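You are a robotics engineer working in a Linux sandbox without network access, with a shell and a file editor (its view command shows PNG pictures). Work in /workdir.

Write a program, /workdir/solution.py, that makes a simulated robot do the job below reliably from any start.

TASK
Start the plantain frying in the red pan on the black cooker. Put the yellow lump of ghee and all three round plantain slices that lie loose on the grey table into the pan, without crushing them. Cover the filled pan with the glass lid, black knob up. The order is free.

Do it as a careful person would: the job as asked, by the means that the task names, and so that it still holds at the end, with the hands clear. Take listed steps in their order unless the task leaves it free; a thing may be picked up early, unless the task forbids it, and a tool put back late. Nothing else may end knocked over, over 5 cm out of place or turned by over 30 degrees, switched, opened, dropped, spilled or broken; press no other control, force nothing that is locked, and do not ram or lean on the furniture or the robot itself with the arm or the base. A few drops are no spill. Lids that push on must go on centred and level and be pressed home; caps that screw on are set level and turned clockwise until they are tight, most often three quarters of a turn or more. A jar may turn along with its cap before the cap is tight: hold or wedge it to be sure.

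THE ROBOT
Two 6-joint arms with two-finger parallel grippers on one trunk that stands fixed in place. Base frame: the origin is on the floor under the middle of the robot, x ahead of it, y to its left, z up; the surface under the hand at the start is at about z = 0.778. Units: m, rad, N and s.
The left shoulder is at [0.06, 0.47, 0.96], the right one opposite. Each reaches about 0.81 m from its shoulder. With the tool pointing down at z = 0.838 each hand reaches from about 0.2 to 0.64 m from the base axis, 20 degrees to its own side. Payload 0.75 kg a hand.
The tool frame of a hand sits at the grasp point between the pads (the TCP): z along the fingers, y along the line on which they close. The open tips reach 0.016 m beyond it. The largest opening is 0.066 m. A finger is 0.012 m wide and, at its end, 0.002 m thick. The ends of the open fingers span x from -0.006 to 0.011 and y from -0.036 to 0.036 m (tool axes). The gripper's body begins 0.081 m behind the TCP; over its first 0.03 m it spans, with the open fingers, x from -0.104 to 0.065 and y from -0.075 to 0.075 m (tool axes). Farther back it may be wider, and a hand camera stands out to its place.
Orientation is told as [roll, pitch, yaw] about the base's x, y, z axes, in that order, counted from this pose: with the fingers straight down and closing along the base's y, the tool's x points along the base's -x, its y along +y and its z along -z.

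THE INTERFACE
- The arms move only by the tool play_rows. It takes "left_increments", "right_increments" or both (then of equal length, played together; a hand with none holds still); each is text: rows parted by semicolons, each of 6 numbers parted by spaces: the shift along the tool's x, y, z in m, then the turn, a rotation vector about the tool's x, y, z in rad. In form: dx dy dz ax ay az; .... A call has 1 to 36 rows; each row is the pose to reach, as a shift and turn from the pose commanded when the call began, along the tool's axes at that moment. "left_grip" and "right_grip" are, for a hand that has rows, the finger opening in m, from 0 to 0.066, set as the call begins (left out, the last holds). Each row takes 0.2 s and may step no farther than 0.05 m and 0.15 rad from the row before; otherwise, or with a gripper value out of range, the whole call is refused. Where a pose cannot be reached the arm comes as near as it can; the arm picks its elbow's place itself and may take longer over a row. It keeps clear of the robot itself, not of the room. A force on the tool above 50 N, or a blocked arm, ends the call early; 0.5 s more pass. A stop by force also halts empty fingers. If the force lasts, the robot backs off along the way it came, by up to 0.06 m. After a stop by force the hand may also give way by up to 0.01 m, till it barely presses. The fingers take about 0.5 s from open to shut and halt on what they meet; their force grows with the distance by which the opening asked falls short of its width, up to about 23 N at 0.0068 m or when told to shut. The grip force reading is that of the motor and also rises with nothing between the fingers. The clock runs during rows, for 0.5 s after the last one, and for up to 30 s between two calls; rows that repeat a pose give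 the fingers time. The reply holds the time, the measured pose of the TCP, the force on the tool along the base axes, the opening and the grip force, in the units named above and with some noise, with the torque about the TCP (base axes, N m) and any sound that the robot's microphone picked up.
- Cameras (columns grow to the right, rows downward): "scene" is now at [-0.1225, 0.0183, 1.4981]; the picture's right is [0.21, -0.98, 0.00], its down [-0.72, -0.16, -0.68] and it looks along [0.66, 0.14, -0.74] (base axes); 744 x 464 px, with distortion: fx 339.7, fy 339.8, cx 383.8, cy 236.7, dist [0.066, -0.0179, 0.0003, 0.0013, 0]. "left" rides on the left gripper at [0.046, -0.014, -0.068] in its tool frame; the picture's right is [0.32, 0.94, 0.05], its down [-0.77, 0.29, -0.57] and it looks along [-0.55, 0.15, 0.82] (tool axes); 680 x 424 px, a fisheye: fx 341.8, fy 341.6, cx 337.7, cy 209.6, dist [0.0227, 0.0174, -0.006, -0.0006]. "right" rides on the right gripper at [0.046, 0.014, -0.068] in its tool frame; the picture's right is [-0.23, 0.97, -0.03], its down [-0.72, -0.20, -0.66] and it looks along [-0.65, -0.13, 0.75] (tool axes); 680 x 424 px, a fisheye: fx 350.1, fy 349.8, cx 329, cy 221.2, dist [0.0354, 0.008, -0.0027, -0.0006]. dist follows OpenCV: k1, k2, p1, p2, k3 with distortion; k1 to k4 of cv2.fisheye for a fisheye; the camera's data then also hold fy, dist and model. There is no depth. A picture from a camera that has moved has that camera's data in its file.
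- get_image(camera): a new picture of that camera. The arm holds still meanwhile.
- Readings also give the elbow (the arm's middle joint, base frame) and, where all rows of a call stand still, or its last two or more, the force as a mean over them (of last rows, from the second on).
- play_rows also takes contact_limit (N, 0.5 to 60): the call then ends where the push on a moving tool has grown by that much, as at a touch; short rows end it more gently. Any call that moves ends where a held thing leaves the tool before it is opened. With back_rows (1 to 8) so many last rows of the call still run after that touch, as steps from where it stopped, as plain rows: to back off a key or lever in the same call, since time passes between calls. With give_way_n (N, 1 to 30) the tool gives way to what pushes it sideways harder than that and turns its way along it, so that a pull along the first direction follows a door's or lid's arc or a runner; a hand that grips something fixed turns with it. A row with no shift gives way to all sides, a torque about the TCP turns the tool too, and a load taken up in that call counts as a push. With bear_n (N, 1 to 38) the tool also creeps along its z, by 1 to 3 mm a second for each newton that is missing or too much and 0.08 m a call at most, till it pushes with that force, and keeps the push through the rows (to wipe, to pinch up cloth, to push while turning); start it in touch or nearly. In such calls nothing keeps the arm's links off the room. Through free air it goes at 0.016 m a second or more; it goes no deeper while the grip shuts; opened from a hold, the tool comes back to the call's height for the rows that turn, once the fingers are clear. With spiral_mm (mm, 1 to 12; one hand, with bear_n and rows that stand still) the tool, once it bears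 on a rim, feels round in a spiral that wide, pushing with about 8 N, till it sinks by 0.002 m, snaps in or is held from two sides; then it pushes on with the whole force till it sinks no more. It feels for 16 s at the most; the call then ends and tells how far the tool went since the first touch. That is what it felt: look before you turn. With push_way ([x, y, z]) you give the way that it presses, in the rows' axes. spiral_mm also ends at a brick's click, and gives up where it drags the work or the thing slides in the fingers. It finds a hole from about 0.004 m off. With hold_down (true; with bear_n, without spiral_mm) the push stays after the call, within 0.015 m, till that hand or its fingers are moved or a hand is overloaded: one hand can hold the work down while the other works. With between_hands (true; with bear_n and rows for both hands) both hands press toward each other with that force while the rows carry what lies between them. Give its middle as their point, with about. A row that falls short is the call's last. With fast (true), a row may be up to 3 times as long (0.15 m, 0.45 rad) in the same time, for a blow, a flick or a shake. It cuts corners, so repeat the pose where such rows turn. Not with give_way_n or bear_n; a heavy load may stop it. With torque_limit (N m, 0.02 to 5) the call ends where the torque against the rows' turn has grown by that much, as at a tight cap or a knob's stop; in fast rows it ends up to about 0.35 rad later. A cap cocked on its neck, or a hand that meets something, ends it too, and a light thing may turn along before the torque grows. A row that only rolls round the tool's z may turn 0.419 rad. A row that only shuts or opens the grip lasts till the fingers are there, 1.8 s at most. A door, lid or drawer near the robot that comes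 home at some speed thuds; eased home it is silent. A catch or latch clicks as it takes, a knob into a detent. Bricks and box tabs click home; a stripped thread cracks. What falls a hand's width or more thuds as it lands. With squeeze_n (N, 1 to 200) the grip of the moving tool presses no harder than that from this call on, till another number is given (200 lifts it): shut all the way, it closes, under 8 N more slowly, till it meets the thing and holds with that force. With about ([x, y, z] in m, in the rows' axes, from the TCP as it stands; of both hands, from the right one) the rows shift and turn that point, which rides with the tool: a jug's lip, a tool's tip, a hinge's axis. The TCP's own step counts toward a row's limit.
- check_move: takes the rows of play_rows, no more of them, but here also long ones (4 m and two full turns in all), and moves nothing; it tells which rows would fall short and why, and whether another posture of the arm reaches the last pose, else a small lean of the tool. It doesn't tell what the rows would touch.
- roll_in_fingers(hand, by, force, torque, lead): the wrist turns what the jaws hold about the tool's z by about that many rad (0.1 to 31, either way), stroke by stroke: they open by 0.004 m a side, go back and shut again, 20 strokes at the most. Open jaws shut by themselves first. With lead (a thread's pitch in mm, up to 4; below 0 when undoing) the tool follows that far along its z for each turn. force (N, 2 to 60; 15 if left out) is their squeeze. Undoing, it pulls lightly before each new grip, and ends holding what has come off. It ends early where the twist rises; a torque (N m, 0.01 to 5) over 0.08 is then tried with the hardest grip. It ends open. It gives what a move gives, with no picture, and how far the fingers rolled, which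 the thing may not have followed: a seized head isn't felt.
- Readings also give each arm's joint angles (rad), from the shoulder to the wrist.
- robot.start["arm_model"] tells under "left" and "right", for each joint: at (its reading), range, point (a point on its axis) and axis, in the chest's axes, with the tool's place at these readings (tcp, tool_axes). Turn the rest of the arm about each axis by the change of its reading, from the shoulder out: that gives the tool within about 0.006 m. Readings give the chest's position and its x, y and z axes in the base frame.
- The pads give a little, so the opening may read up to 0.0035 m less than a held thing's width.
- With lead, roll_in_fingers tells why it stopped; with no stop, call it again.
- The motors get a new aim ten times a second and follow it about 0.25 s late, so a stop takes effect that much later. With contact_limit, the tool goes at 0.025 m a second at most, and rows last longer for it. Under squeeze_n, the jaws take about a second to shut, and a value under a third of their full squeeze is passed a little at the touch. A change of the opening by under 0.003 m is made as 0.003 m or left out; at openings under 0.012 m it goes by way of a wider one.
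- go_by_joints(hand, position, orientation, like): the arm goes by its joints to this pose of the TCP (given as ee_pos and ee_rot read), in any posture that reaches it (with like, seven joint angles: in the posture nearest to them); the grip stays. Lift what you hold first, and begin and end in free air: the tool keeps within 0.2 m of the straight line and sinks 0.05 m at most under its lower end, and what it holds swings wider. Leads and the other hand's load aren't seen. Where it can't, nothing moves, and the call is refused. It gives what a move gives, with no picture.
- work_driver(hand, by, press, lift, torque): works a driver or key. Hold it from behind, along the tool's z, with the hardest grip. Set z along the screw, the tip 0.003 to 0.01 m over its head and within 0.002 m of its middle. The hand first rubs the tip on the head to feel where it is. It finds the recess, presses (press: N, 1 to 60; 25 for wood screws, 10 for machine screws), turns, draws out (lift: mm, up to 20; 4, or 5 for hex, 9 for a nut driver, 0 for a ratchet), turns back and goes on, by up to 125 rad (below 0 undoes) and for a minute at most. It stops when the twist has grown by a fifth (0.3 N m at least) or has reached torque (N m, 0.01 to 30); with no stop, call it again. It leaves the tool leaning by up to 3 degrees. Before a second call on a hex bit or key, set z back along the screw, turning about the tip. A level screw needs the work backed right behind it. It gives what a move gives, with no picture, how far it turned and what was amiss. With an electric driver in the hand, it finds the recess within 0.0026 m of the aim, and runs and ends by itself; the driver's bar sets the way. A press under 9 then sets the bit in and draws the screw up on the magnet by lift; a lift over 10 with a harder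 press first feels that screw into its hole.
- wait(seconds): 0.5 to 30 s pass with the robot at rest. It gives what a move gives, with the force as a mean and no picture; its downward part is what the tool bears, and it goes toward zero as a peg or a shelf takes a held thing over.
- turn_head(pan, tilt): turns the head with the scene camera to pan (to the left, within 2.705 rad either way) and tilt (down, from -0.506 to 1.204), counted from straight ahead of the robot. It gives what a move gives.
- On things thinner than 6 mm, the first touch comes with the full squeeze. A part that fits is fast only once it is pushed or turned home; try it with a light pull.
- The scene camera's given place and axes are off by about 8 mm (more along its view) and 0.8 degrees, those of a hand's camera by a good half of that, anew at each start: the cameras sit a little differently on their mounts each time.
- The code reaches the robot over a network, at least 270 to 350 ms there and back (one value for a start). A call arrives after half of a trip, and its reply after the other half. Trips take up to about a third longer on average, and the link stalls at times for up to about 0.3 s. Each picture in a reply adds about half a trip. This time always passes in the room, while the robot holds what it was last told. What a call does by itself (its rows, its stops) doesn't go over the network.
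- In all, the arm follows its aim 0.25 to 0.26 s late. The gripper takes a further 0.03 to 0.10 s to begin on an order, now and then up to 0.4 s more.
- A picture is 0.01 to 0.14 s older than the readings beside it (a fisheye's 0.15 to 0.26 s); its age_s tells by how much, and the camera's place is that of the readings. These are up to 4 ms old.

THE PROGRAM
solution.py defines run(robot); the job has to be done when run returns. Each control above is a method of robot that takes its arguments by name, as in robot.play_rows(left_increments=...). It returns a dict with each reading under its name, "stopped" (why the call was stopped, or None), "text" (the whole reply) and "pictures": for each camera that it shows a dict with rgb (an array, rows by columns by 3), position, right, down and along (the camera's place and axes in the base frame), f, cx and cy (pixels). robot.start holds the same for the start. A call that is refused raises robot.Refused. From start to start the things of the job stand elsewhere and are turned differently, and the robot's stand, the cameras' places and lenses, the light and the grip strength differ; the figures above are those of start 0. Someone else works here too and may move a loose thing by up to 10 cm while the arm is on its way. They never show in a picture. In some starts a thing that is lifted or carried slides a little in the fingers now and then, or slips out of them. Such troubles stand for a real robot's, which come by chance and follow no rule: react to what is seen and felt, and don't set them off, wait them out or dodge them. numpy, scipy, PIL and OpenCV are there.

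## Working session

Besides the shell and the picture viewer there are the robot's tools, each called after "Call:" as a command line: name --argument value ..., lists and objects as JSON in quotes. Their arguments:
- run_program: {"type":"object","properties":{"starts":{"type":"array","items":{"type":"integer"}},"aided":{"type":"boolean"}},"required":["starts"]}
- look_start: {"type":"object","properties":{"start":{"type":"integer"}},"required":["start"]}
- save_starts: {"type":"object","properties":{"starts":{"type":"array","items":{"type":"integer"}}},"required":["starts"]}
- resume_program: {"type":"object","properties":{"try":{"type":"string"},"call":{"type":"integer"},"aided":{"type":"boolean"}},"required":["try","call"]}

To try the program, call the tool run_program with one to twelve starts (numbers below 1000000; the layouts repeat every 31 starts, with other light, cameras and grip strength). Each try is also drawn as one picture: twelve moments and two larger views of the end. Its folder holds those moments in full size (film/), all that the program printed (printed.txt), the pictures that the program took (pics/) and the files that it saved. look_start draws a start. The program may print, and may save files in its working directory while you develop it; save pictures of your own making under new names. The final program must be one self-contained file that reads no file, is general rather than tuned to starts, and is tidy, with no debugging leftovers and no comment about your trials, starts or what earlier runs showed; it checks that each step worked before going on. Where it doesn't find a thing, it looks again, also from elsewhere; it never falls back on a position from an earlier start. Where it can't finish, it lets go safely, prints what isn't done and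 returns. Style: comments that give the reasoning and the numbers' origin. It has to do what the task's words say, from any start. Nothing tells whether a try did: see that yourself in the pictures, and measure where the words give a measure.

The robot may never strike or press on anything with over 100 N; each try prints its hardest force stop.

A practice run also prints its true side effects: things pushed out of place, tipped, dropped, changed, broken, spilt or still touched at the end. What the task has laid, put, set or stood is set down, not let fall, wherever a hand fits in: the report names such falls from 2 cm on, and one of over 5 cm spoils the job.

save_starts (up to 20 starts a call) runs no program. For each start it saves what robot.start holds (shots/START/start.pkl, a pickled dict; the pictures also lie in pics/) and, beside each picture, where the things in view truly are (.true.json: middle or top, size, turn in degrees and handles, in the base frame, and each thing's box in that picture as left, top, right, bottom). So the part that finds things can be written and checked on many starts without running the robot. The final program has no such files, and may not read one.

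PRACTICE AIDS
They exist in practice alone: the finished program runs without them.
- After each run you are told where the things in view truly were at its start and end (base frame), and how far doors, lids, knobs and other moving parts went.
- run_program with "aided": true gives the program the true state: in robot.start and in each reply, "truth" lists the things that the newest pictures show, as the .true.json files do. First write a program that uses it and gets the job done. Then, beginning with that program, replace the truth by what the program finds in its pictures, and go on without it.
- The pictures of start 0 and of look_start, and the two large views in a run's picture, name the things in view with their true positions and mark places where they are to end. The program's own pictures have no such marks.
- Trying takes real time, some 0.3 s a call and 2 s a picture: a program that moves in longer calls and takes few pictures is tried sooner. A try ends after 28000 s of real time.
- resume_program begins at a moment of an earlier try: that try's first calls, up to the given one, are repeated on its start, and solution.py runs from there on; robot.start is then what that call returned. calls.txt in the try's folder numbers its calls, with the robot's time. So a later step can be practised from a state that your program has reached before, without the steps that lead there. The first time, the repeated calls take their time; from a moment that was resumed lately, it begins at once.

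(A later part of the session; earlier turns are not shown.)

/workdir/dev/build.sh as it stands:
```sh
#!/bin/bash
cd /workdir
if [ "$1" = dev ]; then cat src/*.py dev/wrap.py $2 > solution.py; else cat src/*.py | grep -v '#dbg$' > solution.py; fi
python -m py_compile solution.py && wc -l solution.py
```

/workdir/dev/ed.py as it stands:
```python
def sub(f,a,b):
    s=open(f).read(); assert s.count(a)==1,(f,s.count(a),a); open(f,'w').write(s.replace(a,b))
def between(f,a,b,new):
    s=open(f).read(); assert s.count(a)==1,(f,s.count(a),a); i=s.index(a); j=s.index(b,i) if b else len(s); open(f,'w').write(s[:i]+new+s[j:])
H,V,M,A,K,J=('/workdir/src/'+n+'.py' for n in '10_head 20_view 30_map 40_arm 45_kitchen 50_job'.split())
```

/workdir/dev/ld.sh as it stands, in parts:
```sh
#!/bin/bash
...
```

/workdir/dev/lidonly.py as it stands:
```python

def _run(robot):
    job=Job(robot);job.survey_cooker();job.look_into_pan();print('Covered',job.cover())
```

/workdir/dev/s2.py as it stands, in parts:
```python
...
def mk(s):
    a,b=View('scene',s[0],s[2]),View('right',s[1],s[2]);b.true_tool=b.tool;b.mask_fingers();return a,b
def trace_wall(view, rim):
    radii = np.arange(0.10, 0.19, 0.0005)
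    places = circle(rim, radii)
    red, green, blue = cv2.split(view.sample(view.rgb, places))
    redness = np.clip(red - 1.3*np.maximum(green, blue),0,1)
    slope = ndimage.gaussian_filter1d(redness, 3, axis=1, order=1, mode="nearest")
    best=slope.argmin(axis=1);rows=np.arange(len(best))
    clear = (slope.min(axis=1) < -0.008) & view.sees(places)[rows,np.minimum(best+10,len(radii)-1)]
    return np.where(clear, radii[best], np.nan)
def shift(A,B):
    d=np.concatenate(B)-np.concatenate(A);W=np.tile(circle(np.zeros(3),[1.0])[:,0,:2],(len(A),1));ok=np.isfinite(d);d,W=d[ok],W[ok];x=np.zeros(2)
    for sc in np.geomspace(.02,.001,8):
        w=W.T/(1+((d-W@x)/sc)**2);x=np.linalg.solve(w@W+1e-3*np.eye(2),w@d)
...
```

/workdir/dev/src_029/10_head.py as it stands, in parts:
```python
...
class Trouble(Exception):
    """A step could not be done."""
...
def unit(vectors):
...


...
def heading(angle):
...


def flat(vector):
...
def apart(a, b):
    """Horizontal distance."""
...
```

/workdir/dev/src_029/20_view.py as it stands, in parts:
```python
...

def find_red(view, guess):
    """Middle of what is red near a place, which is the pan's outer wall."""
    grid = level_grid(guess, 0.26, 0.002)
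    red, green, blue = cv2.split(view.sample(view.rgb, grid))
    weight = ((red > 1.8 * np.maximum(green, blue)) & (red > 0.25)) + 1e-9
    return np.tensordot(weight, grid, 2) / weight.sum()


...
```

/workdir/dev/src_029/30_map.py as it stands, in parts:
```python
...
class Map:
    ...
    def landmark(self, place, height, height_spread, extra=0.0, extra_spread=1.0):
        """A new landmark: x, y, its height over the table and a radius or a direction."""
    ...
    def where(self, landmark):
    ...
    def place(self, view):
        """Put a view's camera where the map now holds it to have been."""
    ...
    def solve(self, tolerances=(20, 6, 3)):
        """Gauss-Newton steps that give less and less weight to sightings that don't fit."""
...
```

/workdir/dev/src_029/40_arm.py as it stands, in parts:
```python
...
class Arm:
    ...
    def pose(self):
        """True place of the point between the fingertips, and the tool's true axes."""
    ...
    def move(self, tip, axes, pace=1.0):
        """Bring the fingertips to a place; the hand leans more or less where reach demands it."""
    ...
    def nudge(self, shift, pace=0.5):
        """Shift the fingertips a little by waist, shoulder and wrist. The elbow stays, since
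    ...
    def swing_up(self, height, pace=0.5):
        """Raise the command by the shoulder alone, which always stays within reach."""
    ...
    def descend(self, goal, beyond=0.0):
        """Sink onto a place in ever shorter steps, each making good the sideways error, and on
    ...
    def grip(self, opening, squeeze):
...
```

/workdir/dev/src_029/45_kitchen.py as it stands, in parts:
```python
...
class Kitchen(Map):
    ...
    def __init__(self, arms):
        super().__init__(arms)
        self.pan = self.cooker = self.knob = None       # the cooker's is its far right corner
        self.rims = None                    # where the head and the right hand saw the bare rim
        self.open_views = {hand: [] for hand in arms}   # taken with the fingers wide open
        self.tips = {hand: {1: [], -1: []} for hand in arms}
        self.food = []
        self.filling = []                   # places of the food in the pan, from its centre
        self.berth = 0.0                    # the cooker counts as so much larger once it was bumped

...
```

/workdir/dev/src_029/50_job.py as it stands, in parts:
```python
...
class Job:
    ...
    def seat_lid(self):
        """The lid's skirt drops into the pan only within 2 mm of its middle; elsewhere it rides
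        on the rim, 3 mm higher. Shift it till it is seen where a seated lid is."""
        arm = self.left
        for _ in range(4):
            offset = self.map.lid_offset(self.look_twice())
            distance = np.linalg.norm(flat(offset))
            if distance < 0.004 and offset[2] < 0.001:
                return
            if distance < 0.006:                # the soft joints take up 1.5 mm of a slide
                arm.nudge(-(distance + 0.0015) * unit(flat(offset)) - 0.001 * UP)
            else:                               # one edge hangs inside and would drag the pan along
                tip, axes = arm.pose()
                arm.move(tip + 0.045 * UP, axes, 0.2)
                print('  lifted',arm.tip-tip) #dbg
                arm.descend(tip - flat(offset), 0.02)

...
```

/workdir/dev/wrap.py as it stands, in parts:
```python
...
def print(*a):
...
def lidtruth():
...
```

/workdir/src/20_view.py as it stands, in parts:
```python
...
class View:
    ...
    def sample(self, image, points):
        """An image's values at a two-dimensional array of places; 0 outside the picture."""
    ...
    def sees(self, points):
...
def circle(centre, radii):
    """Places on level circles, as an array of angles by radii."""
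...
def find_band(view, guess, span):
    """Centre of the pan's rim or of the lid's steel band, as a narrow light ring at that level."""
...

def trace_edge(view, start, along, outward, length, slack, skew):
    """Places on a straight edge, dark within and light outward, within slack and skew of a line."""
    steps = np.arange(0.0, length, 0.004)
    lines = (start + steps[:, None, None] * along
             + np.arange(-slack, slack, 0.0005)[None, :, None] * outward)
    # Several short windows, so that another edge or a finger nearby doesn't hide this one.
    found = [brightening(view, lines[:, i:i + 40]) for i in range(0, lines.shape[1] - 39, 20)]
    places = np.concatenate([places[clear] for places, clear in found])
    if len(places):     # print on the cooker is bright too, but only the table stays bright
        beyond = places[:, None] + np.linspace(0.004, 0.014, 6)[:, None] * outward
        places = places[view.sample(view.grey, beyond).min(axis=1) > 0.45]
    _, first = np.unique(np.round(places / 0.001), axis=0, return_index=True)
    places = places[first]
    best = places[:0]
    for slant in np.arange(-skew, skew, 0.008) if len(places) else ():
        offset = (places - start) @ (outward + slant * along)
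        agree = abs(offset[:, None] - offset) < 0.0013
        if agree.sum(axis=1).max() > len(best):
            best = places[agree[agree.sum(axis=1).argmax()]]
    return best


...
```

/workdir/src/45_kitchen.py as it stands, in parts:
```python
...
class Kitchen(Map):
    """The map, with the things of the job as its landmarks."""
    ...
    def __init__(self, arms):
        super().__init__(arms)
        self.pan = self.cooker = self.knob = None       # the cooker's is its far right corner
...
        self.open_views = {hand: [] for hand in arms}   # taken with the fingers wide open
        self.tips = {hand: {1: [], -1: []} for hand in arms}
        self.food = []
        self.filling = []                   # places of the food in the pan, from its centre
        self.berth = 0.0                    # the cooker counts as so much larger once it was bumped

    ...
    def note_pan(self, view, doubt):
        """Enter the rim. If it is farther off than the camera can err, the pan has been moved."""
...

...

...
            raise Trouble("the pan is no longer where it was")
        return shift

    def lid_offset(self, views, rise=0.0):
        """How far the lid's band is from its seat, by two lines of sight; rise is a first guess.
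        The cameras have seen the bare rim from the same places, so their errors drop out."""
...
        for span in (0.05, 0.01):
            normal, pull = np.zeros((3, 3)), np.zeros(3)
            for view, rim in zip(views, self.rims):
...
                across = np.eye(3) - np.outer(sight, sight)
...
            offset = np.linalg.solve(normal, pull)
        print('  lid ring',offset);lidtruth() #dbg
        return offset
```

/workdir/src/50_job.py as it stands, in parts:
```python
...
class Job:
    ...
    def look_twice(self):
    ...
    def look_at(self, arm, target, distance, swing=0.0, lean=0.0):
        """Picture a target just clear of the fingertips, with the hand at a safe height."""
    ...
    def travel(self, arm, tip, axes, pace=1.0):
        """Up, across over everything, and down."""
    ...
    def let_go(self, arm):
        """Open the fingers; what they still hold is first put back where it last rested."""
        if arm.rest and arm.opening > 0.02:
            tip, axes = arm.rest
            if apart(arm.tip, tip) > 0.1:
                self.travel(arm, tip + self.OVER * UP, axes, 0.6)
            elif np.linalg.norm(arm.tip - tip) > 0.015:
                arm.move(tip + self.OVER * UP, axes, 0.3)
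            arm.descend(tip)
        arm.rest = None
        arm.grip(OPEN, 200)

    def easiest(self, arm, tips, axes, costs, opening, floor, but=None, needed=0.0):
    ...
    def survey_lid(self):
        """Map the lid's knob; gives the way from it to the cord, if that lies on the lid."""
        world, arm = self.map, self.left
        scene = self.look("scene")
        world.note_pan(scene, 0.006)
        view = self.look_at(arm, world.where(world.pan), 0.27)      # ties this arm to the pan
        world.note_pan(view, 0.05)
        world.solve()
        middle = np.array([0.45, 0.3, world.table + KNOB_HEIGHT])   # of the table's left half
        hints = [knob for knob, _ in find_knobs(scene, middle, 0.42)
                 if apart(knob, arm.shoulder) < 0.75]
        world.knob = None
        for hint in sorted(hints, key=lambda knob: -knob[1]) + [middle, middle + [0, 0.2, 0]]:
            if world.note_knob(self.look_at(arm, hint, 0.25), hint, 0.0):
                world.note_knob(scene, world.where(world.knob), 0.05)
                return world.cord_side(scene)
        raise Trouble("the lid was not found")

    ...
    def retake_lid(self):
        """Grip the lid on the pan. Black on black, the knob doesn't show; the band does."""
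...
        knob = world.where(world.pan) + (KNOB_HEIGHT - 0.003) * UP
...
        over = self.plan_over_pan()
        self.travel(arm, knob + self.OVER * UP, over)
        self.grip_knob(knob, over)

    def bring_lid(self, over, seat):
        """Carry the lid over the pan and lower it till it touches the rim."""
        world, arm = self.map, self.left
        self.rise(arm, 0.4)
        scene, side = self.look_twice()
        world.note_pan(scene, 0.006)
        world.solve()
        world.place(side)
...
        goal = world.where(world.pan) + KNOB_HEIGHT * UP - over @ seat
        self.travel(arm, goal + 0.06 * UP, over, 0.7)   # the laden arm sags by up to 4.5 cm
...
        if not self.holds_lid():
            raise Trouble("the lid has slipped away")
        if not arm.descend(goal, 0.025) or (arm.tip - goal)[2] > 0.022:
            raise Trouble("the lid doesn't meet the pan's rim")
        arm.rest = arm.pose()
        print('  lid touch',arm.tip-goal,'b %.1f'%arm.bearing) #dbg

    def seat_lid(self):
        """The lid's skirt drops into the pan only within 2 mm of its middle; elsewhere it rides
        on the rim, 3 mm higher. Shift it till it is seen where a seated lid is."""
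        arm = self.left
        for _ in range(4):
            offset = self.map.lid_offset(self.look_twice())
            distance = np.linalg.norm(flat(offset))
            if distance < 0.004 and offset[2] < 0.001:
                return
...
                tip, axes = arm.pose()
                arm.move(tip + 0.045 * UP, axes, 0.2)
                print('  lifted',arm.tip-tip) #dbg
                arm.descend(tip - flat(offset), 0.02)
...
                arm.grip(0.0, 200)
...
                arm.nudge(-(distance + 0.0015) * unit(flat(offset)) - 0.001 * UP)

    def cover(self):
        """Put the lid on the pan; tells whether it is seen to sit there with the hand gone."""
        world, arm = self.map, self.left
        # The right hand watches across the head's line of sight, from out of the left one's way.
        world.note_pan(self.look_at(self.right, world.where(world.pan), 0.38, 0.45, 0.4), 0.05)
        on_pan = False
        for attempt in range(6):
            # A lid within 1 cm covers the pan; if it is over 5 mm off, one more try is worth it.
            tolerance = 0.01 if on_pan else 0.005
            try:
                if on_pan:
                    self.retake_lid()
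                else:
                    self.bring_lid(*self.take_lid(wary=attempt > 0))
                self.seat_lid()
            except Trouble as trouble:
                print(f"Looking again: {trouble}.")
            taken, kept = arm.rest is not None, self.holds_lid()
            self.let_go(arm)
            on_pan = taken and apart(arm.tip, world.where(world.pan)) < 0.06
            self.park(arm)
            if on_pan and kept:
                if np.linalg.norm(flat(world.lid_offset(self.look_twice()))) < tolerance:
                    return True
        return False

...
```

```bash
cd /workdir && cp -r src dev/src_029 && cd dev && python - <<'E'
from ed import *
between(V,'def find_red(view, guess):','def trace_edge(','''def trace_wall(view, rim):
    """How far from the rim's centre the pan's red wall ends, by angle; NaN where none shows."""
    radii = np.arange(0.1, 0.19, 0.0005)
    red, green, blue = cv2.split(view.sample(view.rgb, circle(rim, radii)))
    redness = np.maximum(red - 1.3 * np.maximum(green, blue), 0)
    slope = ndimage.gaussian_filter1d(redness, 3, axis=1, order=1, mode="nearest")
    ends = radii[slope.argmin(axis=1)]
    clear = (slope.min(axis=1) < -0.008) & view.sees(circle(rim, ends[:, None] + 0.005))[:, 0]
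    return np.where(clear, ends, np.nan)


''')
sub(K,'''        self.rims = None                    # where the head and the right hand saw the bare rim
''','''        self.rims = self.walls = None       # the bare pan, as the head and the right hand saw it
''')
between(K,'    def lid_offset(self, views, rise=0.0):',None,'''    def note_bare_pan(self, views):
        self.rims = [find_band(view, self.where(self.pan), 0.03) for view in views]
        self.walls = [trace_wall(view, rim) for view, rim in zip(views, self.rims)]

    def pan_shift(self, views):
        """How far the pan has slid since it was seen bare. Its wall shows even under the lid."""
        shift, ways = np.zeros(3), np.tile(circle(np.zeros(3), [1.0])[:, 0], (len(views), 1))
        for scale in np.geomspace(0.02, 0.001, 8):
            walls = [trace_wall(view, rim + shift) for view, rim in zip(views, self.rims)]
            change = np.nan_to_num(np.ravel(walls) - np.ravel(self.walls), nan=1.0)
            weighted = ways.T / (1 + (change / scale) ** 2) ** 2
            shift += np.linalg.solve(weighted @ ways + 0.01 * np.eye(3), weighted @ change)
        print('  wall',shift,(abs(change) < 0.002).sum()) #dbg
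        if (abs(change) < 0.002).sum() < len(ANGLES) / 8 or np.linalg.norm(shift) > 0.025:
            raise Trouble("the pan is no longer where it was")
        return shift

    def lid_offset(self, views, rise=0.0):
        """How far the lid's band is from its seat, by two lines of sight; rise is a first guess.
        The cameras have seen the bare rim from the same places, so their errors drop out."""
        seat, offset = self.pan_shift(views) + LID_RISE * UP, rise * UP
        for span in (0.05, 0.01):
            normal, pull = np.zeros((3, 3)), np.zeros(3)
            for view, rim in zip(views, self.rims):
                band = find_band(view, rim + seat + offset, span)
                sight = unit(band - view.origin)
                across = np.eye(3) - np.outer(sight, sight)
                normal, pull = normal + across, pull + across @ (band - rim - seat)
            offset = np.linalg.solve(normal, pull)
        print('  lid ring',offset);lidtruth() #dbg
        return offset


''')
sub(J,'''        scene, side = self.look_twice()
        world.note_pan(scene, 0.006)
        world.solve()
        world.place(side)
        rim = world.where(world.pan)
        world.rims = [find_band(view, rim, 0.03) for view in (scene, side)]
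        goal = rim + KNOB_HEIGHT * UP - over @ seat
        self.travel(arm, goal + 0.06 * UP, over, 0.7)   # the laden arm sags by up to 4.5 cm
        views = self.look_twice()
        print('  wall',find_red(views[0], rim)-find_red(scene, rim)) #dbg
        if apart(find_red(views[0], rim), find_red(scene, rim)) > 0.015:
            raise Trouble("the pan is no longer where it was")
        goal = flat(arm.tip - world.lid_offset(views, (arm.tip - goal)[2])) + goal[2] * UP
''','''        scene, side = self.look_twice()
        world.note_pan(scene, 0.006)
        world.solve()
        world.place(side)
        world.note_bare_pan((scene, side))
        goal = world.where(world.pan) + KNOB_HEIGHT * UP - over @ seat
        self.travel(arm, goal + 0.06 * UP, over, 0.7)   # the laden arm sags by up to 4.5 cm
        offset = world.lid_offset(self.look_twice(), (arm.tip - goal)[2])
        goal = flat(arm.tip - offset) + goal[2] * UP
''')
sub(J,'''        world, arm = self.map, self.left
        knob = world.where(world.pan) + (KNOB_HEIGHT - 0.003) * UP
        knob += flat(world.lid_offset(self.look_twice()))
''','''        world, arm, views = self.map, self.left, self.look_twice()
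        knob = world.where(world.pan) + (KNOB_HEIGHT - 0.003) * UP
        knob += world.pan_shift(views) + flat(world.lid_offset(views))
''')
between(J,'''            if distance < 0.006:                # the soft joints''','    def cover(self):','''            if distance > 0.006:                # one edge hangs inside and would drag the pan along
                tip, axes = arm.pose()
                arm.move(tip + 0.045 * UP, axes, 0.2)
                print('  lifted',arm.tip-tip) #dbg
                arm.descend(tip - flat(offset), 0.02)
            elif offset[2] > 0.005:             # it stands on one edge; held loosely, it tips flat
                arm.grip(0.0, 3.0)
                arm.nudge(-offset[2] * UP, 0.1)
                arm.grip(0.0, 200)
                print('  lifted loosened',arm.opening,'b %.1f'%arm.bearing) #dbg
            else:                               # the soft joints take up 1.5 mm of a slide
                arm.nudge(-(distance + 0.0015) * unit(flat(offset)) - 0.001 * UP)

''')
E
cd /workdir; cat > dev/s4.py <<'E'
exec(open('/workdir/dev/s2.py').read().split("def trace_wall")[0])
exec(''.join(l for f in ('30_map','45_kitchen') for l in open('/workdir/src/%s.py'%f) if not l.rstrip().endswith('#dbg')))
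rng=np.random.default_rng(0);E=[];bad=0;n=0
for name,S in O:
    p0=np.array(S[0][4]['centre']);W=Kitchen({});W.pan=W.landmark(p0,p0[2]+.02-W.table,1);W.note_bare_pan(mk(S[0]));o=''
    for j,s in enumerate(S[1:]):
        V=mk(s);sh=W.pan_shift(V);e=W.lid_offset(V,.04*(j==0))-(np.array(s[3]['centre'])-s[4]['centre']-[0,0,.047]);E.append([*(sh-np.array(s[4]['centre'])+p0)[:2],*e])
        if name=='029_start7':print(np.array(E[-1])*1e3)
    V=mk(S[1]);R=W.rims
    for k in range(12):
        d=heading(rng.uniform(0,7))*rng.uniform(.005,.1);W.rims=[r-d for r in R];n+=1
        try:
            x=W.pan_shift(V)
            if np.linalg.norm(x-d)>.002: bad+=1;print('wrong',name,d*1e3,x*1e3)
        except Trouble:
            if np.linalg.norm(d)<.024: print('needless',name,d*1e3)
E=np.array(E)*1e3;print(E.mean(0),E.std(0),abs(E).max(0),bad,n)
E
python dev/s4.py
```

```text
[ 0.   0.1 -4.5  0.4  2.3]
[-0.2  0.6 -4.  -0.1  2.7]
[-1.4  0.8 -3.4 -1.   3.5]
[-0.2  1.1 -4.  -0.7  1. ]
[-0.5  0.8 -2.6  0.3 -0.2]
[-0.4  0.6 -2.   0.7 -0.6]
[-0.   0.   0.2  0.4 -1. ] [0.5 0.5 1.7 0.7 2. ] [ 2.2  1.2  4.5  2.2 12.1] 0 180
```

```bash
cd /workdir/dev && python - <<'E'
from ed import *
sub(J,'''        world.note_pan(self.look_at(self.right, world.where(world.pan), 0.38, 0.45, 0.4), 0.05)
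''','''        middle = world.where(world.pan) - 0.05 * UP
        world.note_pan(self.look_at(self.right, middle, 0.42, 0.45, 0.4), 0.05)
''')
E
cd /workdir && dev/build.sh dev dev/lidonly.py
```

```text
1758 solution.py
```

Call:
run_program --starts '[7,28,59,65,107,26]' --aided true

```text
start 7: the program ran to its end; ended at 141 s after 93 calls; force stops 0; side effects: none; picture: runs/030_start7/film.png
truly, at the start (base frame, m): ghee lump middle [0.616, -0.198, 0.783]; red kadai pan middle [0.419, -0.061, 0.88], turned -124.0 degrees; plantain slice middle [0.611, -0.278, 0.78]; plantain slice middle [0.583, -0.347, 0.781]; plantain slice middle [0.67, -0.24, 0.78]; glass pan lid middle [0.418, 0.404, 0.805], turned -139.0 degrees; lock key middle [0.293, -0.171, 0.834], slid to -0.0 (shut 0.0, open 0.001); timer key middle [0.318, -0.173, 0.834], slid to -0.0 (shut 0.0, open 0.001); down key middle [0.341, -0.174, 0.834], slid to -0.0 (shut 0.0, open 0.001); up key middle [0.455, -0.183, 0.834], slid to -0.0 (shut 0.0, open 0.001); menu key middle [0.479, -0.184, 0.834], slid to -0.0 (shut 0.0, open 0.001); induction cooker middle [0.405, -0.023, 0.805], turned -4.0 degrees; power key middle [0.505, -0.186, 0.834], slid to -0.0 (shut 0.0, open 0.001)
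truly, at the end (base frame, m): ghee lump middle [0.616, -0.198, 0.783]; red kadai pan middle [0.42, -0.058, 0.88], turned -125.0 degrees; plantain slice middle [0.611, -0.278, 0.78]; plantain slice middle [0.583, -0.347, 0.781]; plantain slice middle [0.67, -0.24, 0.78]; glass pan lid middle [0.418, -0.057, 0.927], turned 120.0 degrees; down key middle [0.341, -0.174, 0.834], slid to -0.0 (shut 0.0, open 0.001); timer key middle [0.318, -0.173, 0.834], slid to -0.0 (shut 0.0, open 0.001); up key middle [0.455, -0.183, 0.834], slid to -0.0 (shut 0.0, open 0.001); lock key middle [0.293, -0.171, 0.834], slid to -0.0 (shut 0.0, open 0.001); menu key middle [0.479, -0.184, 0.834], slid to -0.0 (shut 0.0, open 0.001); power key middle [0.505, -0.186, 0.834], slid to -0.0 (shut 0.0, open 0.001); induction cooker middle [0.405, -0.023, 0.805], turned -4.0 degrees; induction cooker cord middle [0.457, 0.435, 0.801]; spoon rest middle [0.591, -0.47, 0.788], turned -171.0 degrees; socket switch middle [0.443, 0.792, 0.965], turned to 8.0 degrees (shut -8.0, open 8.0)
truly, parts that move: lock key slides from 0 (shut) to 1 (open) mm: -0 at the start, -0 to -0 on the way, -0 at the end; timer key slides from 0 (shut) to 1 (open) mm: -0 at the start, -0 to -0 on the way, -0 at the end; down key slides from 0 (shut) to 1 (open) mm: -0 at the start, -0 to -0 on the way, -0 at the end; up key slides from 0 (shut) to 1 (open) mm: -0 at the start, -0 to -0 on the way, -0 at the end; menu key slides from 0 (shut) to 1 (open) mm: -0 at the start, -0 to -0 on the way, -0 at the end; power key slides from 0 (shut) to 1 (open) mm: -0 at the start, -0 to -0 on the way, -0 at the end; socket switch turns from -8 (shut) to 8 (open) degrees: 8 at the start, 8 to 8 on the way, 8 at the end
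Looking again: the left arm halted: stopped in row 6 (left hand): the held thing left the tool; the commanded pose is now the measured one.
Covered True

start 28: the program ran to its end; ended at 81 s after 55 calls; force stops 0; side effects: none; picture: runs/030_start28/film.png
truly, at the start (base frame, m): ghee lump middle [0.677, -0.171, 0.794]; red kadai pan middle [0.468, 0.015, 0.891], turned 115.0 degrees; plantain slice middle [0.684, -0.251, 0.791]; plantain slice middle [0.668, -0.323, 0.792]; plantain slice middle [0.737, -0.205, 0.791]; glass pan lid middle [0.368, 0.433, 0.816], turned 68.0 degrees; lock key middle [0.354, -0.194, 0.845], slid to -0.0 (shut 0.0, open 0.001); timer key middle [0.379, -0.192, 0.845], slid to -0.0 (shut 0.0, open 0.001); down key middle [0.402, -0.19, 0.845], slid to -0.0 (shut 0.0, open 0.001); induction cooker middle [0.442, -0.031, 0.816], turned 5.0 degrees
truly, at the end (base frame, m): ghee lump middle [0.677, -0.171, 0.794]; red kadai pan middle [0.468, 0.015, 0.891], turned 115.0 degrees; plantain slice middle [0.684, -0.251, 0.791]; plantain slice middle [0.668, -0.323, 0.792]; plantain slice middle [0.737, -0.205, 0.791]; glass pan lid middle [0.47, 0.015, 0.938], turned -26.0 degrees; down key middle [0.402, -0.19, 0.845], slid to -0.0 (shut 0.0, open 0.001); timer key middle [0.379, -0.192, 0.845], slid to -0.0 (shut 0.0, open 0.001); lock key middle [0.354, -0.194, 0.845], slid to -0.0 (shut 0.0, open 0.001); up key middle [0.515, -0.181, 0.845], slid to -0.0 (shut 0.0, open 0.001); menu key middle [0.539, -0.179, 0.845], slid to -0.0 (shut 0.0, open 0.001); power key middle [0.565, -0.177, 0.845], slid to -0.0 (shut 0.0, open 0.001); induction cooker middle [0.442, -0.031, 0.816], turned 5.0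 degrees; induction cooker cord middle [0.4, 0.427, 0.81]; socket switch middle [0.354, 0.78, 0.976], turned to 8.0 degrees (shut -8.0, open 8.0); induction cooker plug middle [0.427, 0.785, 0.976], turned 5.0 degrees
truly, parts that move: lock key slides from 0 (shut) to 1 (open) mm: -0 at the start, -0 to -0 on the way, -0 at the end; timer key slides from 0 (shut) to 1 (open) mm: -0 at the start, -0 to -0 on the way, -0 at the end; down key slides from 0 (shut) to 1 (open) mm: -0 at the start, -0 to -0 on the way, -0 at the end; socket switch turns from -8 (shut) to 8 (open) degrees: 8 at the start, 8 to 8 on the way, 8 at the end; up key slides from 0 (shut) to 1 (open) mm: -0 at the start, -0 to -0 on the way, -0 at the end; menu key slides from 0 (shut) to 1 (open) mm: -0 at the start, -0 to -0 on the way, -0 at the end; power key slides from 0 (shut) to 1 (open) mm: -0 at the start, -0 to -0 on the way, -0 at the end
Covered True

start 59: the program ran to its end; ended at 83 s after 55 calls; force stops 0; side effects: none; picture: runs/030_start59/film.png
truly, at the start (base frame, m): ghee lump middle [0.677, -0.171, 0.794]; red kadai pan middle [0.468, 0.015, 0.891], turned 115.0 degrees; plantain slice middle [0.684, -0.251, 0.791]; plantain slice middle [0.668, -0.323, 0.792]; plantain slice middle [0.737, -0.205, 0.791]; glass pan lid middle [0.368, 0.433, 0.816], turned 68.0 degrees; lock key middle [0.354, -0.194, 0.845], slid to -0.0 (shut 0.0, open 0.001); timer key middle [0.379, -0.192, 0.845], slid to -0.0 (shut 0.0, open 0.001); down key middle [0.402, -0.19, 0.845], slid to -0.0 (shut 0.0, open 0.001); induction cooker middle [0.442, -0.031, 0.816], turned 5.0 degrees; up key middle [0.515, -0.181, 0.845], slid to -0.0 (shut 0.0, open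 0.001); induction cooker cord middle [0.4, 0.426, 0.81]; power key middle [0.565, -0.177, 0.845], slid to -0.0 (shut 0.0, open 0.001)
truly, at the end (base frame, m): ghee lump middle [0.677, -0.171, 0.794]; red kadai pan middle [0.468, 0.015, 0.891], turned 115.0 degrees; plantain slice middle [0.684, -0.251, 0.791]; plantain slice middle [0.668, -0.323, 0.792]; plantain slice middle [0.737, -0.205, 0.791]; glass pan lid middle [0.47, 0.015, 0.938], turned -27.0 degrees; down key middle [0.402, -0.19, 0.845], slid to -0.0 (shut 0.0, open 0.001); timer key middle [0.379, -0.192, 0.845], slid to -0.0 (shut 0.0, open 0.001); lock key middle [0.354, -0.194, 0.845], slid to -0.0 (shut 0.0, open 0.001); up key middle [0.515, -0.181, 0.845], slid to -0.0 (shut 0.0, open 0.001); menu key middle [0.539, -0.179, 0.845], slid to -0.0 (shut 0.0, open 0.001); power key middle [0.565, -0.177, 0.845], slid to -0.0 (shut 0.0, open 0.001); induction cooker middle [0.442, -0.031, 0.816], turned 5.0 degrees; induction cooker cord middle [0.4, 0.426, 0.81]; socket switch middle [0.354, 0.78, 0.976], turned to 8.0 degrees (shut -8.0, open 8.0); induction cooker plug middle [0.427, 0.785, 0.976], turned 5.0 degrees
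truly, parts that move: lock key slides from 0 (shut) to 1 (open) mm: -0 at the start, -0 to -0 on the way, -0 at the end; timer key slides from 0 (shut) to 1 (open) mm: -0 at the start, -0 to -0 on the way, -0 at the end; down key slides from 0 (shut) to 1 (open) mm: -0 at the start, -0 to -0 on the way, -0 at the end; up key slides from 0 (shut) to 1 (open) mm: -0 at the start, -0 to -0 on the way, -0 at the end; power key slides from 0 (shut) to 1 (open) mm: -0 at the start, -0 to -0 on the way, -0 at the end; socket switch turns from -8 (shut) to 8 (open) degrees: 8 at the start, 8 to 8 on the way, 8 at the end; menu key slides from 0 (shut) to 1 (open) mm: -0 at the start, -0 to -0 on the way, -0 at the end
Covered True

start 65: the program ran to its end; ended at 81 s after 55 calls; force stops 0; side effects: none; picture: runs/030_start65/film.png
truly, at the start (base frame, m): ghee lump middle [0.671, -0.109, 0.784]; red kadai pan middle [0.456, 0.024, 0.881], turned -179.0 degrees; plantain slice middle [0.662, -0.189, 0.78]; plantain slice middle [0.632, -0.257, 0.782]; plantain slice middle [0.723, -0.154, 0.781]; glass pan lid middle [0.51, 0.547, 0.806], turned 55.0 degrees; lock key middle [0.35, -0.069, 0.835], slid to -0.0 (shut 0.0, open 0.001); timer key middle [0.374, -0.072, 0.835], slid to -0.0 (shut 0.0, open 0.001); down key middle [0.397, -0.075, 0.835], slid to -0.0 (shut 0.0, open 0.001); induction cooker middle [0.467, 0.074, 0.805], turned -6.0 degrees
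truly, at the end (base frame, m): ghee lump middle [0.671, -0.109, 0.784]; red kadai pan middle [0.456, 0.024, 0.881], turned -179.0 degrees; plantain slice middle [0.662, -0.189, 0.78]; plantain slice middle [0.632, -0.257, 0.782]; plantain slice middle [0.723, -0.154, 0.781]; glass pan lid middle [0.457, 0.024, 0.928], turned -44.0 degrees; down key middle [0.397, -0.075, 0.835], slid to -0.0 (shut 0.0, open 0.001); timer key middle [0.374, -0.072, 0.835], slid to -0.0 (shut 0.0, open 0.001); up key middle [0.511, -0.087, 0.835], slid to -0.0 (shut 0.0, open 0.001); lock key middle [0.35, -0.069, 0.835], slid to -0.0 (shut 0.0, open 0.001); menu key middle [0.534, -0.09, 0.835], slid to -0.0 (shut 0.0, open 0.001); power key middle [0.56, -0.093, 0.835], slid to -0.0 (shut 0.0, open 0.001); induction cooker middle [0.467, 0.074, 0.805], turned -6.0 degrees; spoon rest middle [0.648, -0.389, 0.789], turned 155.0 degrees
truly, parts that move: lock key slides from 0 (shut) to 1 (open) mm: -0 at the start, -0 to -0 on the way, -0 at the end; timer key slides from 0 (shut) to 1 (open) mm: -0 at the start, -0 to -0 on the way, -0 at the end; down key slides from 0 (shut) to 1 (open) mm: -0 at the start, -0 to -0 on the way, -0 at the end; up key slides from 0 (shut) to 1 (open) mm: -0 at the start, -0 to -0 on the way, -0 at the end; menu key slides from 0 (shut) to 1 (open) mm: -0 at the start, -0 to -0 on the way, -0 at the end; power key slides from 0 (shut) to 1 (open) mm: -0 at the start, -0 to -0 on the way, -0 at the end; socket switch turns from -8 (shut) to 8 (open) degrees: 8 at the start, 8 to 8 on the way, 8 at the end
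Covered True

start 107: the program ran to its end; ended at 87 s after 56 calls; force stops 0; side effects: none; picture: runs/030_start107/film.png
truly, at the start (base frame, m): ghee lump middle [0.713, -0.16, 0.789]; red kadai pan middle [0.49, -0.025, 0.886], turned -107.0 degrees; plantain slice middle [0.72, -0.239, 0.785]; plantain slice middle [0.703, -0.312, 0.787]; plantain slice middle [0.773, -0.193, 0.786]; glass pan lid middle [0.488, 0.45, 0.811], turned -54.0 degrees; lock key middle [0.39, -0.183, 0.839], slid to -0.0 (shut 0.0, open 0.001); timer key middle [0.414, -0.18, 0.839], slid to -0.0 (shut 0.0, open 0.001); down key middle [0.437, -0.179, 0.839], slid to -0.0 (shut 0.0, open 0.001); induction cooker middle [0.477, -0.019, 0.81], turned 5.0 degrees
truly, at the end (base frame, m): ghee lump middle [0.713, -0.16, 0.789]; red kadai pan middle [0.49, -0.025, 0.886], turned -107.0 degrees; plantain slice middle [0.72, -0.239, 0.785]; plantain slice middle [0.703, -0.312, 0.787]; plantain slice middle [0.773, -0.193, 0.786]; glass pan lid middle [0.492, -0.025, 0.933], turned -158.0 degrees; down key middle [0.437, -0.179, 0.839], slid to -0.0 (shut 0.0, open 0.001); timer key middle [0.414, -0.18, 0.839], slid to -0.0 (shut 0.0, open 0.001); lock key middle [0.39, -0.183, 0.839], slid to -0.0 (shut 0.0, open 0.001); up key middle [0.551, -0.169, 0.839], slid to -0.0 (shut 0.0, open 0.001); menu key middle [0.575, -0.167, 0.839], slid to -0.0 (shut 0.0, open 0.001); power key middle [0.601, -0.165, 0.839], slid to -0.0 (shut 0.0, open 0.001); induction cooker middle [0.477, -0.019, 0.81], turned 5.0 degrees; socket switch middle [0.389, 0.792, 0.97], turned to 8.0 degrees (shut -8.0, open 8.0); induction cooker cord middle [0.495, 0.441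, 0.805]; induction cooker plug middle [0.463, 0.796, 0.97], turned 5.0 degrees
truly, parts that move: lock key slides from 0 (shut) to 1 (open) mm: -0 at the start, -0 to -0 on the way, -0 at the end; timer key slides from 0 (shut) to 1 (open) mm: -0 at the start, -0 to -0 on the way, -0 at the end; down key slides from 0 (shut) to 1 (open) mm: -0 at the start, -0 to -0 on the way, -0 at the end; socket switch turns from -8 (shut) to 8 (open) degrees: 8 at the start, 8 to 8 on the way, 8 at the end; up key slides from 0 (shut) to 1 (open) mm: -0 at the start, -0 to -0 on the way, -0 at the end; menu key slides from 0 (shut) to 1 (open) mm: -0 at the start, -0 to -0 on the way, -0 at the end; power key slides from 0 (shut) to 1 (open) mm: -0 at the start, -0 to -0 on the way, -0 at the end
Covered True

start 26: the program ran to its end; ended at 82 s after 61 calls; force stops 0; side effects: none; picture: runs/030_start26/film.png
truly, at the start (base frame, m): ghee lump middle [0.647, -0.17, 0.789]; red kadai pan middle [0.396, 0.004, 0.886], turned 1.0 degrees; plantain slice middle [0.651, -0.25, 0.786]; plantain slice middle [0.631, -0.322, 0.787]; plantain slice middle [0.706, -0.206, 0.786]; glass pan lid middle [0.401, 0.372, 0.811], turned -39.0 degrees; lock key middle [0.323, -0.179, 0.84], slid to -0.0 (shut 0.0, open 0.001); timer key middle [0.348, -0.178, 0.84], slid to -0.0 (shut 0.0, open 0.001); down key middle [0.371, -0.177, 0.84], slid to -0.0 (shut 0.0, open 0.001); induction cooker middle [0.418, -0.02, 0.811], turned 2.0 degrees; up key middle [0.485, -0.173, 0.84], slid to -0.0 (shut 0.0, open 0.001); induction cooker cord middle [0.29, 0.449, 0.808]
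truly, at the end (base frame, m): ghee lump middle [0.647, -0.17, 0.789]; red kadai pan middle [0.409, 0.006, 0.886], turned -6.0 degrees; plantain slice middle [0.651, -0.25, 0.786]; plantain slice middle [0.631, -0.322, 0.787]; plantain slice middle [0.706, -0.206, 0.786]; glass pan lid middle [0.407, 0.006, 0.933], turned -33.0 degrees; down key middle [0.371, -0.177, 0.84], slid to -0.0 (shut 0.0, open 0.001); timer key middle [0.348, -0.178, 0.84], slid to -0.0 (shut 0.0, open 0.001); lock key middle [0.323, -0.179, 0.84], slid to -0.0 (shut 0.0, open 0.001); up key middle [0.485, -0.173, 0.84], slid to -0.0 (shut 0.0, open 0.001); menu key middle [0.509, -0.172, 0.84], slid to -0.0 (shut 0.0, open 0.001); power key middle [0.535, -0.171, 0.84], slid to -0.0 (shut 0.0, open 0.001); induction cooker middle [0.418, -0.02, 0.811], turned 2.0 degrees; induction cooker cord middle [0.29, 0.449, 0.808]; socket switch middle [0.364, 0.794, 0.971], turned to 8.0 degrees (shut -8.0, open 8.0); induction cooker plug middle [0.438, 0.795, 0.971], turned 2.0 degrees
truly, parts that move: lock key slides from 0 (shut) to 1 (open) mm: -0 at the start, -0 to -0 on the way, -0 at the end; timer key slides from 0 (shut) to 1 (open) mm: -0 at the start, -0 to -0 on the way, -0 at the end; down key slides from 0 (shut) to 1 (open) mm: -0 at the start, -0 to -0 on the way, -0 at the end; up key slides from 0 (shut) to 1 (open) mm: -0 at the start, -0 to -0 on the way, -0 at the end; socket switch turns from -8 (shut) to 8 (open) degrees: 8 at the start, 8 to 8 on the way, 8 at the end; menu key slides from 0 (shut) to 1 (open) mm: -0 at the start, -0 to -0 on the way, -0 at the end; power key slides from 0 (shut) to 1 (open) mm: -0 at the start, -0 to -0 on the way, -0 at the end
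Covered True
```

```bash
cd /workdir; dev/ld.sh runs/030_start*; sed -n '/wall/,$p' runs/030_start26/trace.txt | cut -c1-180 | grep -v pic | head -44;  sed -n '/gripped knob/,/Looking/p' runs/030_start7/trace.txt | cut -c1-200 | head -12
```

```text
107:  K [[-1.3, 0.9, 0.3], 40.5] cord [2.0329 -1.4261 0.] lid lean 0.72 swing 1.00 K [[0.4, -4.3, 0.4], 40.4] G [-1 2 -2] 38 b 1.9 sidestep [-36 23 18] wall [0 0] 71 R [-3 1 44] = [-3 1 92]t3 T [2 1 -6] b 4.1 wall [0] 67 R [2 -0] = [2 1 49]t1 wall [0] 67 R [2 0 -2] = [2 0 47]t0
26:  K [[3.8, 8.2, -0.0], 41.1] cord [-0.0656 -0.0557 0.] lid lean 0.48 swing -0.80 K [[-7.5, 4.3, 0.7], 40.3] G [-2 0 -3] 38 b 1.6 wall [0] 78 R [7 5 36] = [4 4 93]t4 T [0 -1 1] b 4.3 wall [-0] 74 R [-1 -0 2] = [-3 -3 56]t5 wall [-0] 74 R [-0 0 2] = [-3 -3 55]t4 wall [-0] 72 R [3 -1] = [1 -4 53]t4 wall [12 2] 51 R [2 0 -2] = [-2 0 47]t0
28:  K [[-1.2, -2.4, 2.5], 41.5] cord [2.0605 -1.1037 0.] lid lean 0.60 swing 0.90 K [[1.3, -4.8, 0.0], 41.1] G [-1 1 -1] 38 b 1.5 sidestep [-40 19 26] wall [0 0] 74 R [-2 1 40] = [-1 2 90]t2 T [1 -0 -7] b 3.5 wall [0] 73 R [2 -0 -4] = [2 0 48]t0 wall [-0] 70 R [2 -0 -3] = [2 0 47]t0
59:  K [[-0.6, 2.1, -0.1], 39.1] cord [2.4871 -1.1461 0.] lid lean 0.63 swing 0.90 K [[-0.4, -4.0 , 0.7], 42.9] G [-0 -0 -3] 38 b 1.9 sidestep [-37 16 27] wall [0 0] 70 R [1 -2 44] = [1 -1 94]t3 T [1 1 -3] b 3.3 wall [0 0] 66 R [2] = [3 1 49]t2 wall [0 0] 69 R [2 0 -2] = [2 0 47]t0
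65:  K [[1.9, -3.3, 0.0], 40.1] cord [6.5012 -2.9602 0.] lid lean 0.51 swing 0.70 K [[-1.8, -6.2, 0.3], 40.9] G [-0 0 -1] 38 b 2.4 sidestep [-42 15 18] wall [-0 0] 65 R [-2 -1 42] = [-3 -2 92]t2 T [2 1 -3] b 3.9 wall [0 0] 58 R [2 0 1] = [2 0 50]t1 wall [-0 0] 57 R [2 0 -2] = [1 0 47]t0
7:  K [[2.6, 1.9, 0.2], 40.1] cord [4.5474 -1.7983 0.] lid lean 0.72 swing 1.00 K [[-0.6, -8.0 , 0.6], 42.4] G [-1 1 1] 38 b 2.0 Looking again: the left arm halted: stopped in row 6 left hand: the held thing left the to K [[1.4, -0.4, 0.0], 40.3] cord [-0.7602 -3.3454 0.] lid lean 0.72 swing 1.00 K [[-2.6, -5.4, 0.5], 41.4] G [1 2 -2] 38 b 1.0 sidestep [4 39 21] wall [-0] 70 R [-2 2 48] = [-4 3 98]t6 T [-1 -1 5] b 3.2 wall [0 0] 64 R [-4 -1 12] = [-4 -1 60]t7 lifted loosened 37 b 4.0 wall [2 -1] 54 R [-6 1] = [-6 1 50]t2 lifted [-2 4 22] wall [3 -1] 55 R [1 -2 4] = [1 -2 51]t2 wall [3 -1] 56 R [1 -2 2] = [2 0 49]t1 wall [0 2] 51 R [-2 2 -1] = [-2 1 47]t0
  wall [ 0.0001 -0.      0.    ] 78
  lid ring [0.007  0.0049 0.0362]
  lidtruth [0.004 0.004 0.093] tilt 4 foot 0.097
      . 58.0 l 2 cmd [ 0.3937 -0.008   0.9955] err [  0.9   2.4 -12.5] [1.2 0.9 0.1] b 0.2 w 0.0377 33.1 q [0.972, 0.543, 0.0, 1.091, -0.047, 1.119, -0.002] None
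      . 59.0 l 1 cmd [ 0.393  -0.0099  0.9814] err [  0.2   2.6 -13.8] [1.3 1.1 0.2] b -0.7 w 0.0377 33.1 q [0.976, 0.569, 0.0, 1.091, -0.045, 1.117, -0.002] None
      . 60.0 l 1 cmd [ 0.3939 -0.0101  0.9765] err [ -1.    2.6 -12.8] [1.4 1.  0.2] b -0.1 w 0.0377 32.9 q [0.977, 0.576, 0.0, 1.091, -0.049, 1.117, 0.0] None
      . 61.0 l 1 cmd [ 0.395  -0.0102  0.9735] err [ -1.3   1.5 -10.2] [1.1 0.8 0.1] b 1.1 w 0.0377 32.8 q [0.977, 0.578, 0.0, 1.091, -0.049, 1.11, 0.002] None
      . 62.0 l 1 cmd [ 0.3953 -0.0091  0.9706] err [-1.7  0.1 -7.8] [ 0.6  0.6 -0. ] b 1.2 w 0.0377 33.7 q [0.977, 0.579, 0.0, 1.089, -0.047, 1.11, 0.002] None
      . 63.1 l 1 cmd [ 0.3957 -0.0077  0.9676] err [-2.1 -1.1 -5.4] [ 0.2  0.4 -0.1] b 1.4 w 0.0377 33.0 q [0.977, 0.579, 0.0, 1.089, -0.047, 1.112, 0.002] None
      . 64.1 l 1 cmd [ 0.3957 -0.0078  0.9646] err [-2.  -1.1 -2.8] [0.  0.3 0. ] b 2.1 w 0.0377 32.7 q [0.977, 0.581, 0.0, 1.086, -0.047, 1.115, 0.003] None
      . 65.1 l 1 cmd [ 0.3958 -0.0079  0.9616] err [-2.  -0.6 -0.9] [-0.4  0.6  0.2] b 3.0 w 0.0377 32.5 q [0.974, 0.585, 0.0, 1.086, -0.04, 1.115, 0.003] None
      . 66.1 l 1 cmd [ 0.3958 -0.0079  0.9586] err [-1.6 -0.8  1.7] [-0.6  0.5  0.4] b 4.3 w 0.0377 33.4 q [0.972, 0.586, 0.0, 1.084, -0.038, 1.115, 0.005] None
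  lid touch [ 0.0001 -0.0013  0.0008] b 4.3
  wall [-0.     -0.0001  0.    ] 74
  lid ring [-0.0012 -0.0001  0.0022]
  lidtruth [-0.003 -0.003  0.056] tilt 5 foot 0.057
      . 68.3 l 1 cmd [ 0.3985 -0.0076  0.9576] err [-3.5 -1.2  2.4] [-0.6  0.7  0.6] b 4.8 w 0.0377 33.2 q [0.972, 0.586, 0.0, 1.084, -0.038, 1.114, 0.014] None
  wall [-0.0001 -0.0001  0.    ] 74
  lid ring [-0.0004  0.0002  0.0022]
  lidtruth [-0.003 -0.003  0.055] tilt 4 foot 0.057
      . 70.6 l 1 cmd [ 0.4001 -0.0085  0.9566] err [-4.1 -1.   2.6] [-0.6  1.   1.1] b 5.0 w 0.0377 33.5 q [0.97, 0.59, 0.0, 1.082, -0.038, 1.108, 0.023] None
  wall [-0.0001 -0.0002  0.    ] 72
  lid ring [ 0.0031 -0.0007  0.0001]
  lidtruth [ 0.001 -0.004  0.053] tilt 4 foot 0.058
      . 73.1 l 1 cmd [ 0.4001 -0.0085  0.9566] err [-2.8 -1.9 -1.7] [-0.3  0.8  0.4] b 2.9 w 0.0656 0.1 q [0.97, 0.599, 0.0, 1.08, -0.038, 1.101, 0.01] None
      . 75.0 l 6 cmd [ 0.3965 -0.0032  1.0463] err [ -0.1  -1.3 -31.9] [2.8 2.  0. ] b -3.7 w 0.0656 0.2 q [0.969, 0.489, 0.0, 1.093, -0.051, 1.101, 0.002] None
      . 76.2 l 1 cmd [ 0.3971 -0.0047  1.0597] err [-0.1 -0.1 -9.4] [ 0.7  0.5 -0.1] b 1.8 w 0.0656 0.0 q [0.969, 0.515, 0.0, 0.927, -0.049, 1.258, 0.0] None
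      . 80.5 l 17 cmd [0.309  0.4472 1.2115] err [ 3.7 -1.  -9.1] [-0.1  1.6 -0.1] b -2.1 w 0.0656 0.0 q [0.133, -0.274, 0.0, 1.372, -0.054, 1.99, 0.11] None
  wall [0.0115 0.0017 0.    ] 51
  lid ring [ 0.0015  0.0005 -0.0021]
  lidtruth [-0.002  0.     0.047] tilt 0 foot 0.061
Covered True
  gripped knob [-0.0007  0.0008  0.001 ] 0.0385 b 2.0
  [pic 10 call 28 left]
      . 47.3 l 6 cmd [0.3871 0.4215 0.8689] err [ -2.8   0.9 -11.8] [0.7 1.5 0.4] b 0.0 w 0.0 17.3 q [0.56, 0.161, 0.0, 2.339, -1.033, 0.88, 2.157] stopped in row 6 (left hand): the held thing left th
Looking again: the left arm halted: stopped in row 6 (left hand): the held thing left the tool; the commanded pose is now the measured one.
  gripped knob [ 0.0007  0.002  -0.0021] 0.0377 b 1.0
  [pic 15 call 50 left]
      . 85.5 l 6 cmd [0.3893 0.4533 0.8652] err [ -4.5  -0.3 -13.3] [0.7 2.1 0.1] b -4.3 w 0.0376 33.4 q [0.466, 0.141, 0.0, 2.403, -1.138, 0.803, 2.189] None
  sidestep [0.0036 0.0391 0.0214]
      . 87.9 l 8 cmd [0.4021 0.4469 0.9503] err [ -5.2   2.  -16.4] [0.7 2.8 0.3] b -4.3 w 0.0376 32.8 q [0.457, -0.14, 0.0, 2.416, -1.129, 0.801, 2.178] None
      . 90.6 l 9 cmd [0.3951 0.4499 1.0578] err [ -1.6  -0.9 -19.4] [0.8 2.7 0. ] b -4.6 w 0.0376 33.1 q [0.459, -0.316, 0.0, 2.168, -0.817, 1.082, 1.689] None
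  [pic 16 call 54 scene]
  [pic 17 call 55 right]
```

```bash
cd /workdir/dev && python - <<'E'
from ed import *
sub(J,'''            arm.descend(tip)
        arm.rest = None
''','''            arm.descend(tip)
            arm.swing_up(0.015)                 # else the tips sink onto it and drag it as they open
        arm.rest = None
''')
E
cd /workdir; ls shots/19 shots/19/pics; python - <<'E'
import json,glob,numpy as np,pickle
R=[]
for s in list(range(31))+[50,81,112]:
    T={}
    for f in glob.glob('shots/%d/pics/*.true.json'%s):
        J=json.load(open(f));J=J if isinstance(J,list) else J.get('things',J)
        for t in J:
            T[(t['name'],tuple(t.get('centre',t.get('top',[0,0,0]))))]=t
    st=pickle.load(open('shots/%d/start.pkl'%s,'rb'))
    sh={h:np.array(st['arm_model'][h]['point'][1])+st['chest position'] for h in('left','right')}
    F=[np.array(k[1]) for k in T if k[0] in('plantain slice','ghee lump')]
    R.append((max([np.hypot(*(f-sh['right'])[:2]) for f in F] or [0]),s,len(F)))
    if s==19:
        print(sh)
        for k in T: print(k,'%.3f %.3f'%tuple(np.hypot(*(np.array(k[1])-sh[h])[:2]) for h in sh))
print([(round(a,3),b,c) for a,b,c in sorted(R)[::-1][:12]])
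E
```

```text
shots/19:
pics
start.pkl

shots/19/pics:
000_left.json
000_left.png
000_left.true.json
000_right.json
000_right.png
000_right.true.json
000_scene.json
000_scene.png
000_scene.true.json
{'left': array([0.0599, 0.47  , 0.9599]), 'right': array([ 0.0599, -0.47  ,  0.9599])}
('ghee lump', (0.801, -0.107, 0.787)) 0.939 0.825
('red kadai pan', (0.57, 0.015, 0.884)) 0.684 0.704
('plantain slice', (0.808, -0.186, 0.783)) 0.995 0.800
('plantain slice', (0.792, -0.259, 0.785)) 1.033 0.762
('plantain slice', (0.861, -0.14, 0.783)) 1.007 0.866
('glass pan lid', (0.484, 0.447, 0.809)) 0.425 1.010
('lock key', (0.478, -0.131, 0.837)) 0.732 0.538
('timer key', (0.503, -0.128, 0.837)) 0.744 0.560
('down key', (0.526, -0.127, 0.837)) 0.757 0.579
('induction cooker', (0.566, 0.033, 0.808)) 0.669 0.714
[(np.float64(0.866), 81, 4), (np.float64(0.866), 19, 4), (np.float64(0.866), 112, 4), (np.float64(0.866), 50, 4), (np.float64(0.765), 14, 4), (np.float64(0.753), 16, 4), (np.float64(0.734), 3, 4), (np.float64(0.733), 21, 4), (np.float64(0.727), 28, 4), (np.float64(0.723), 8, 4), (np.float64(0.719), 6, 4), (np.float64(0.716), 23, 4)]
```

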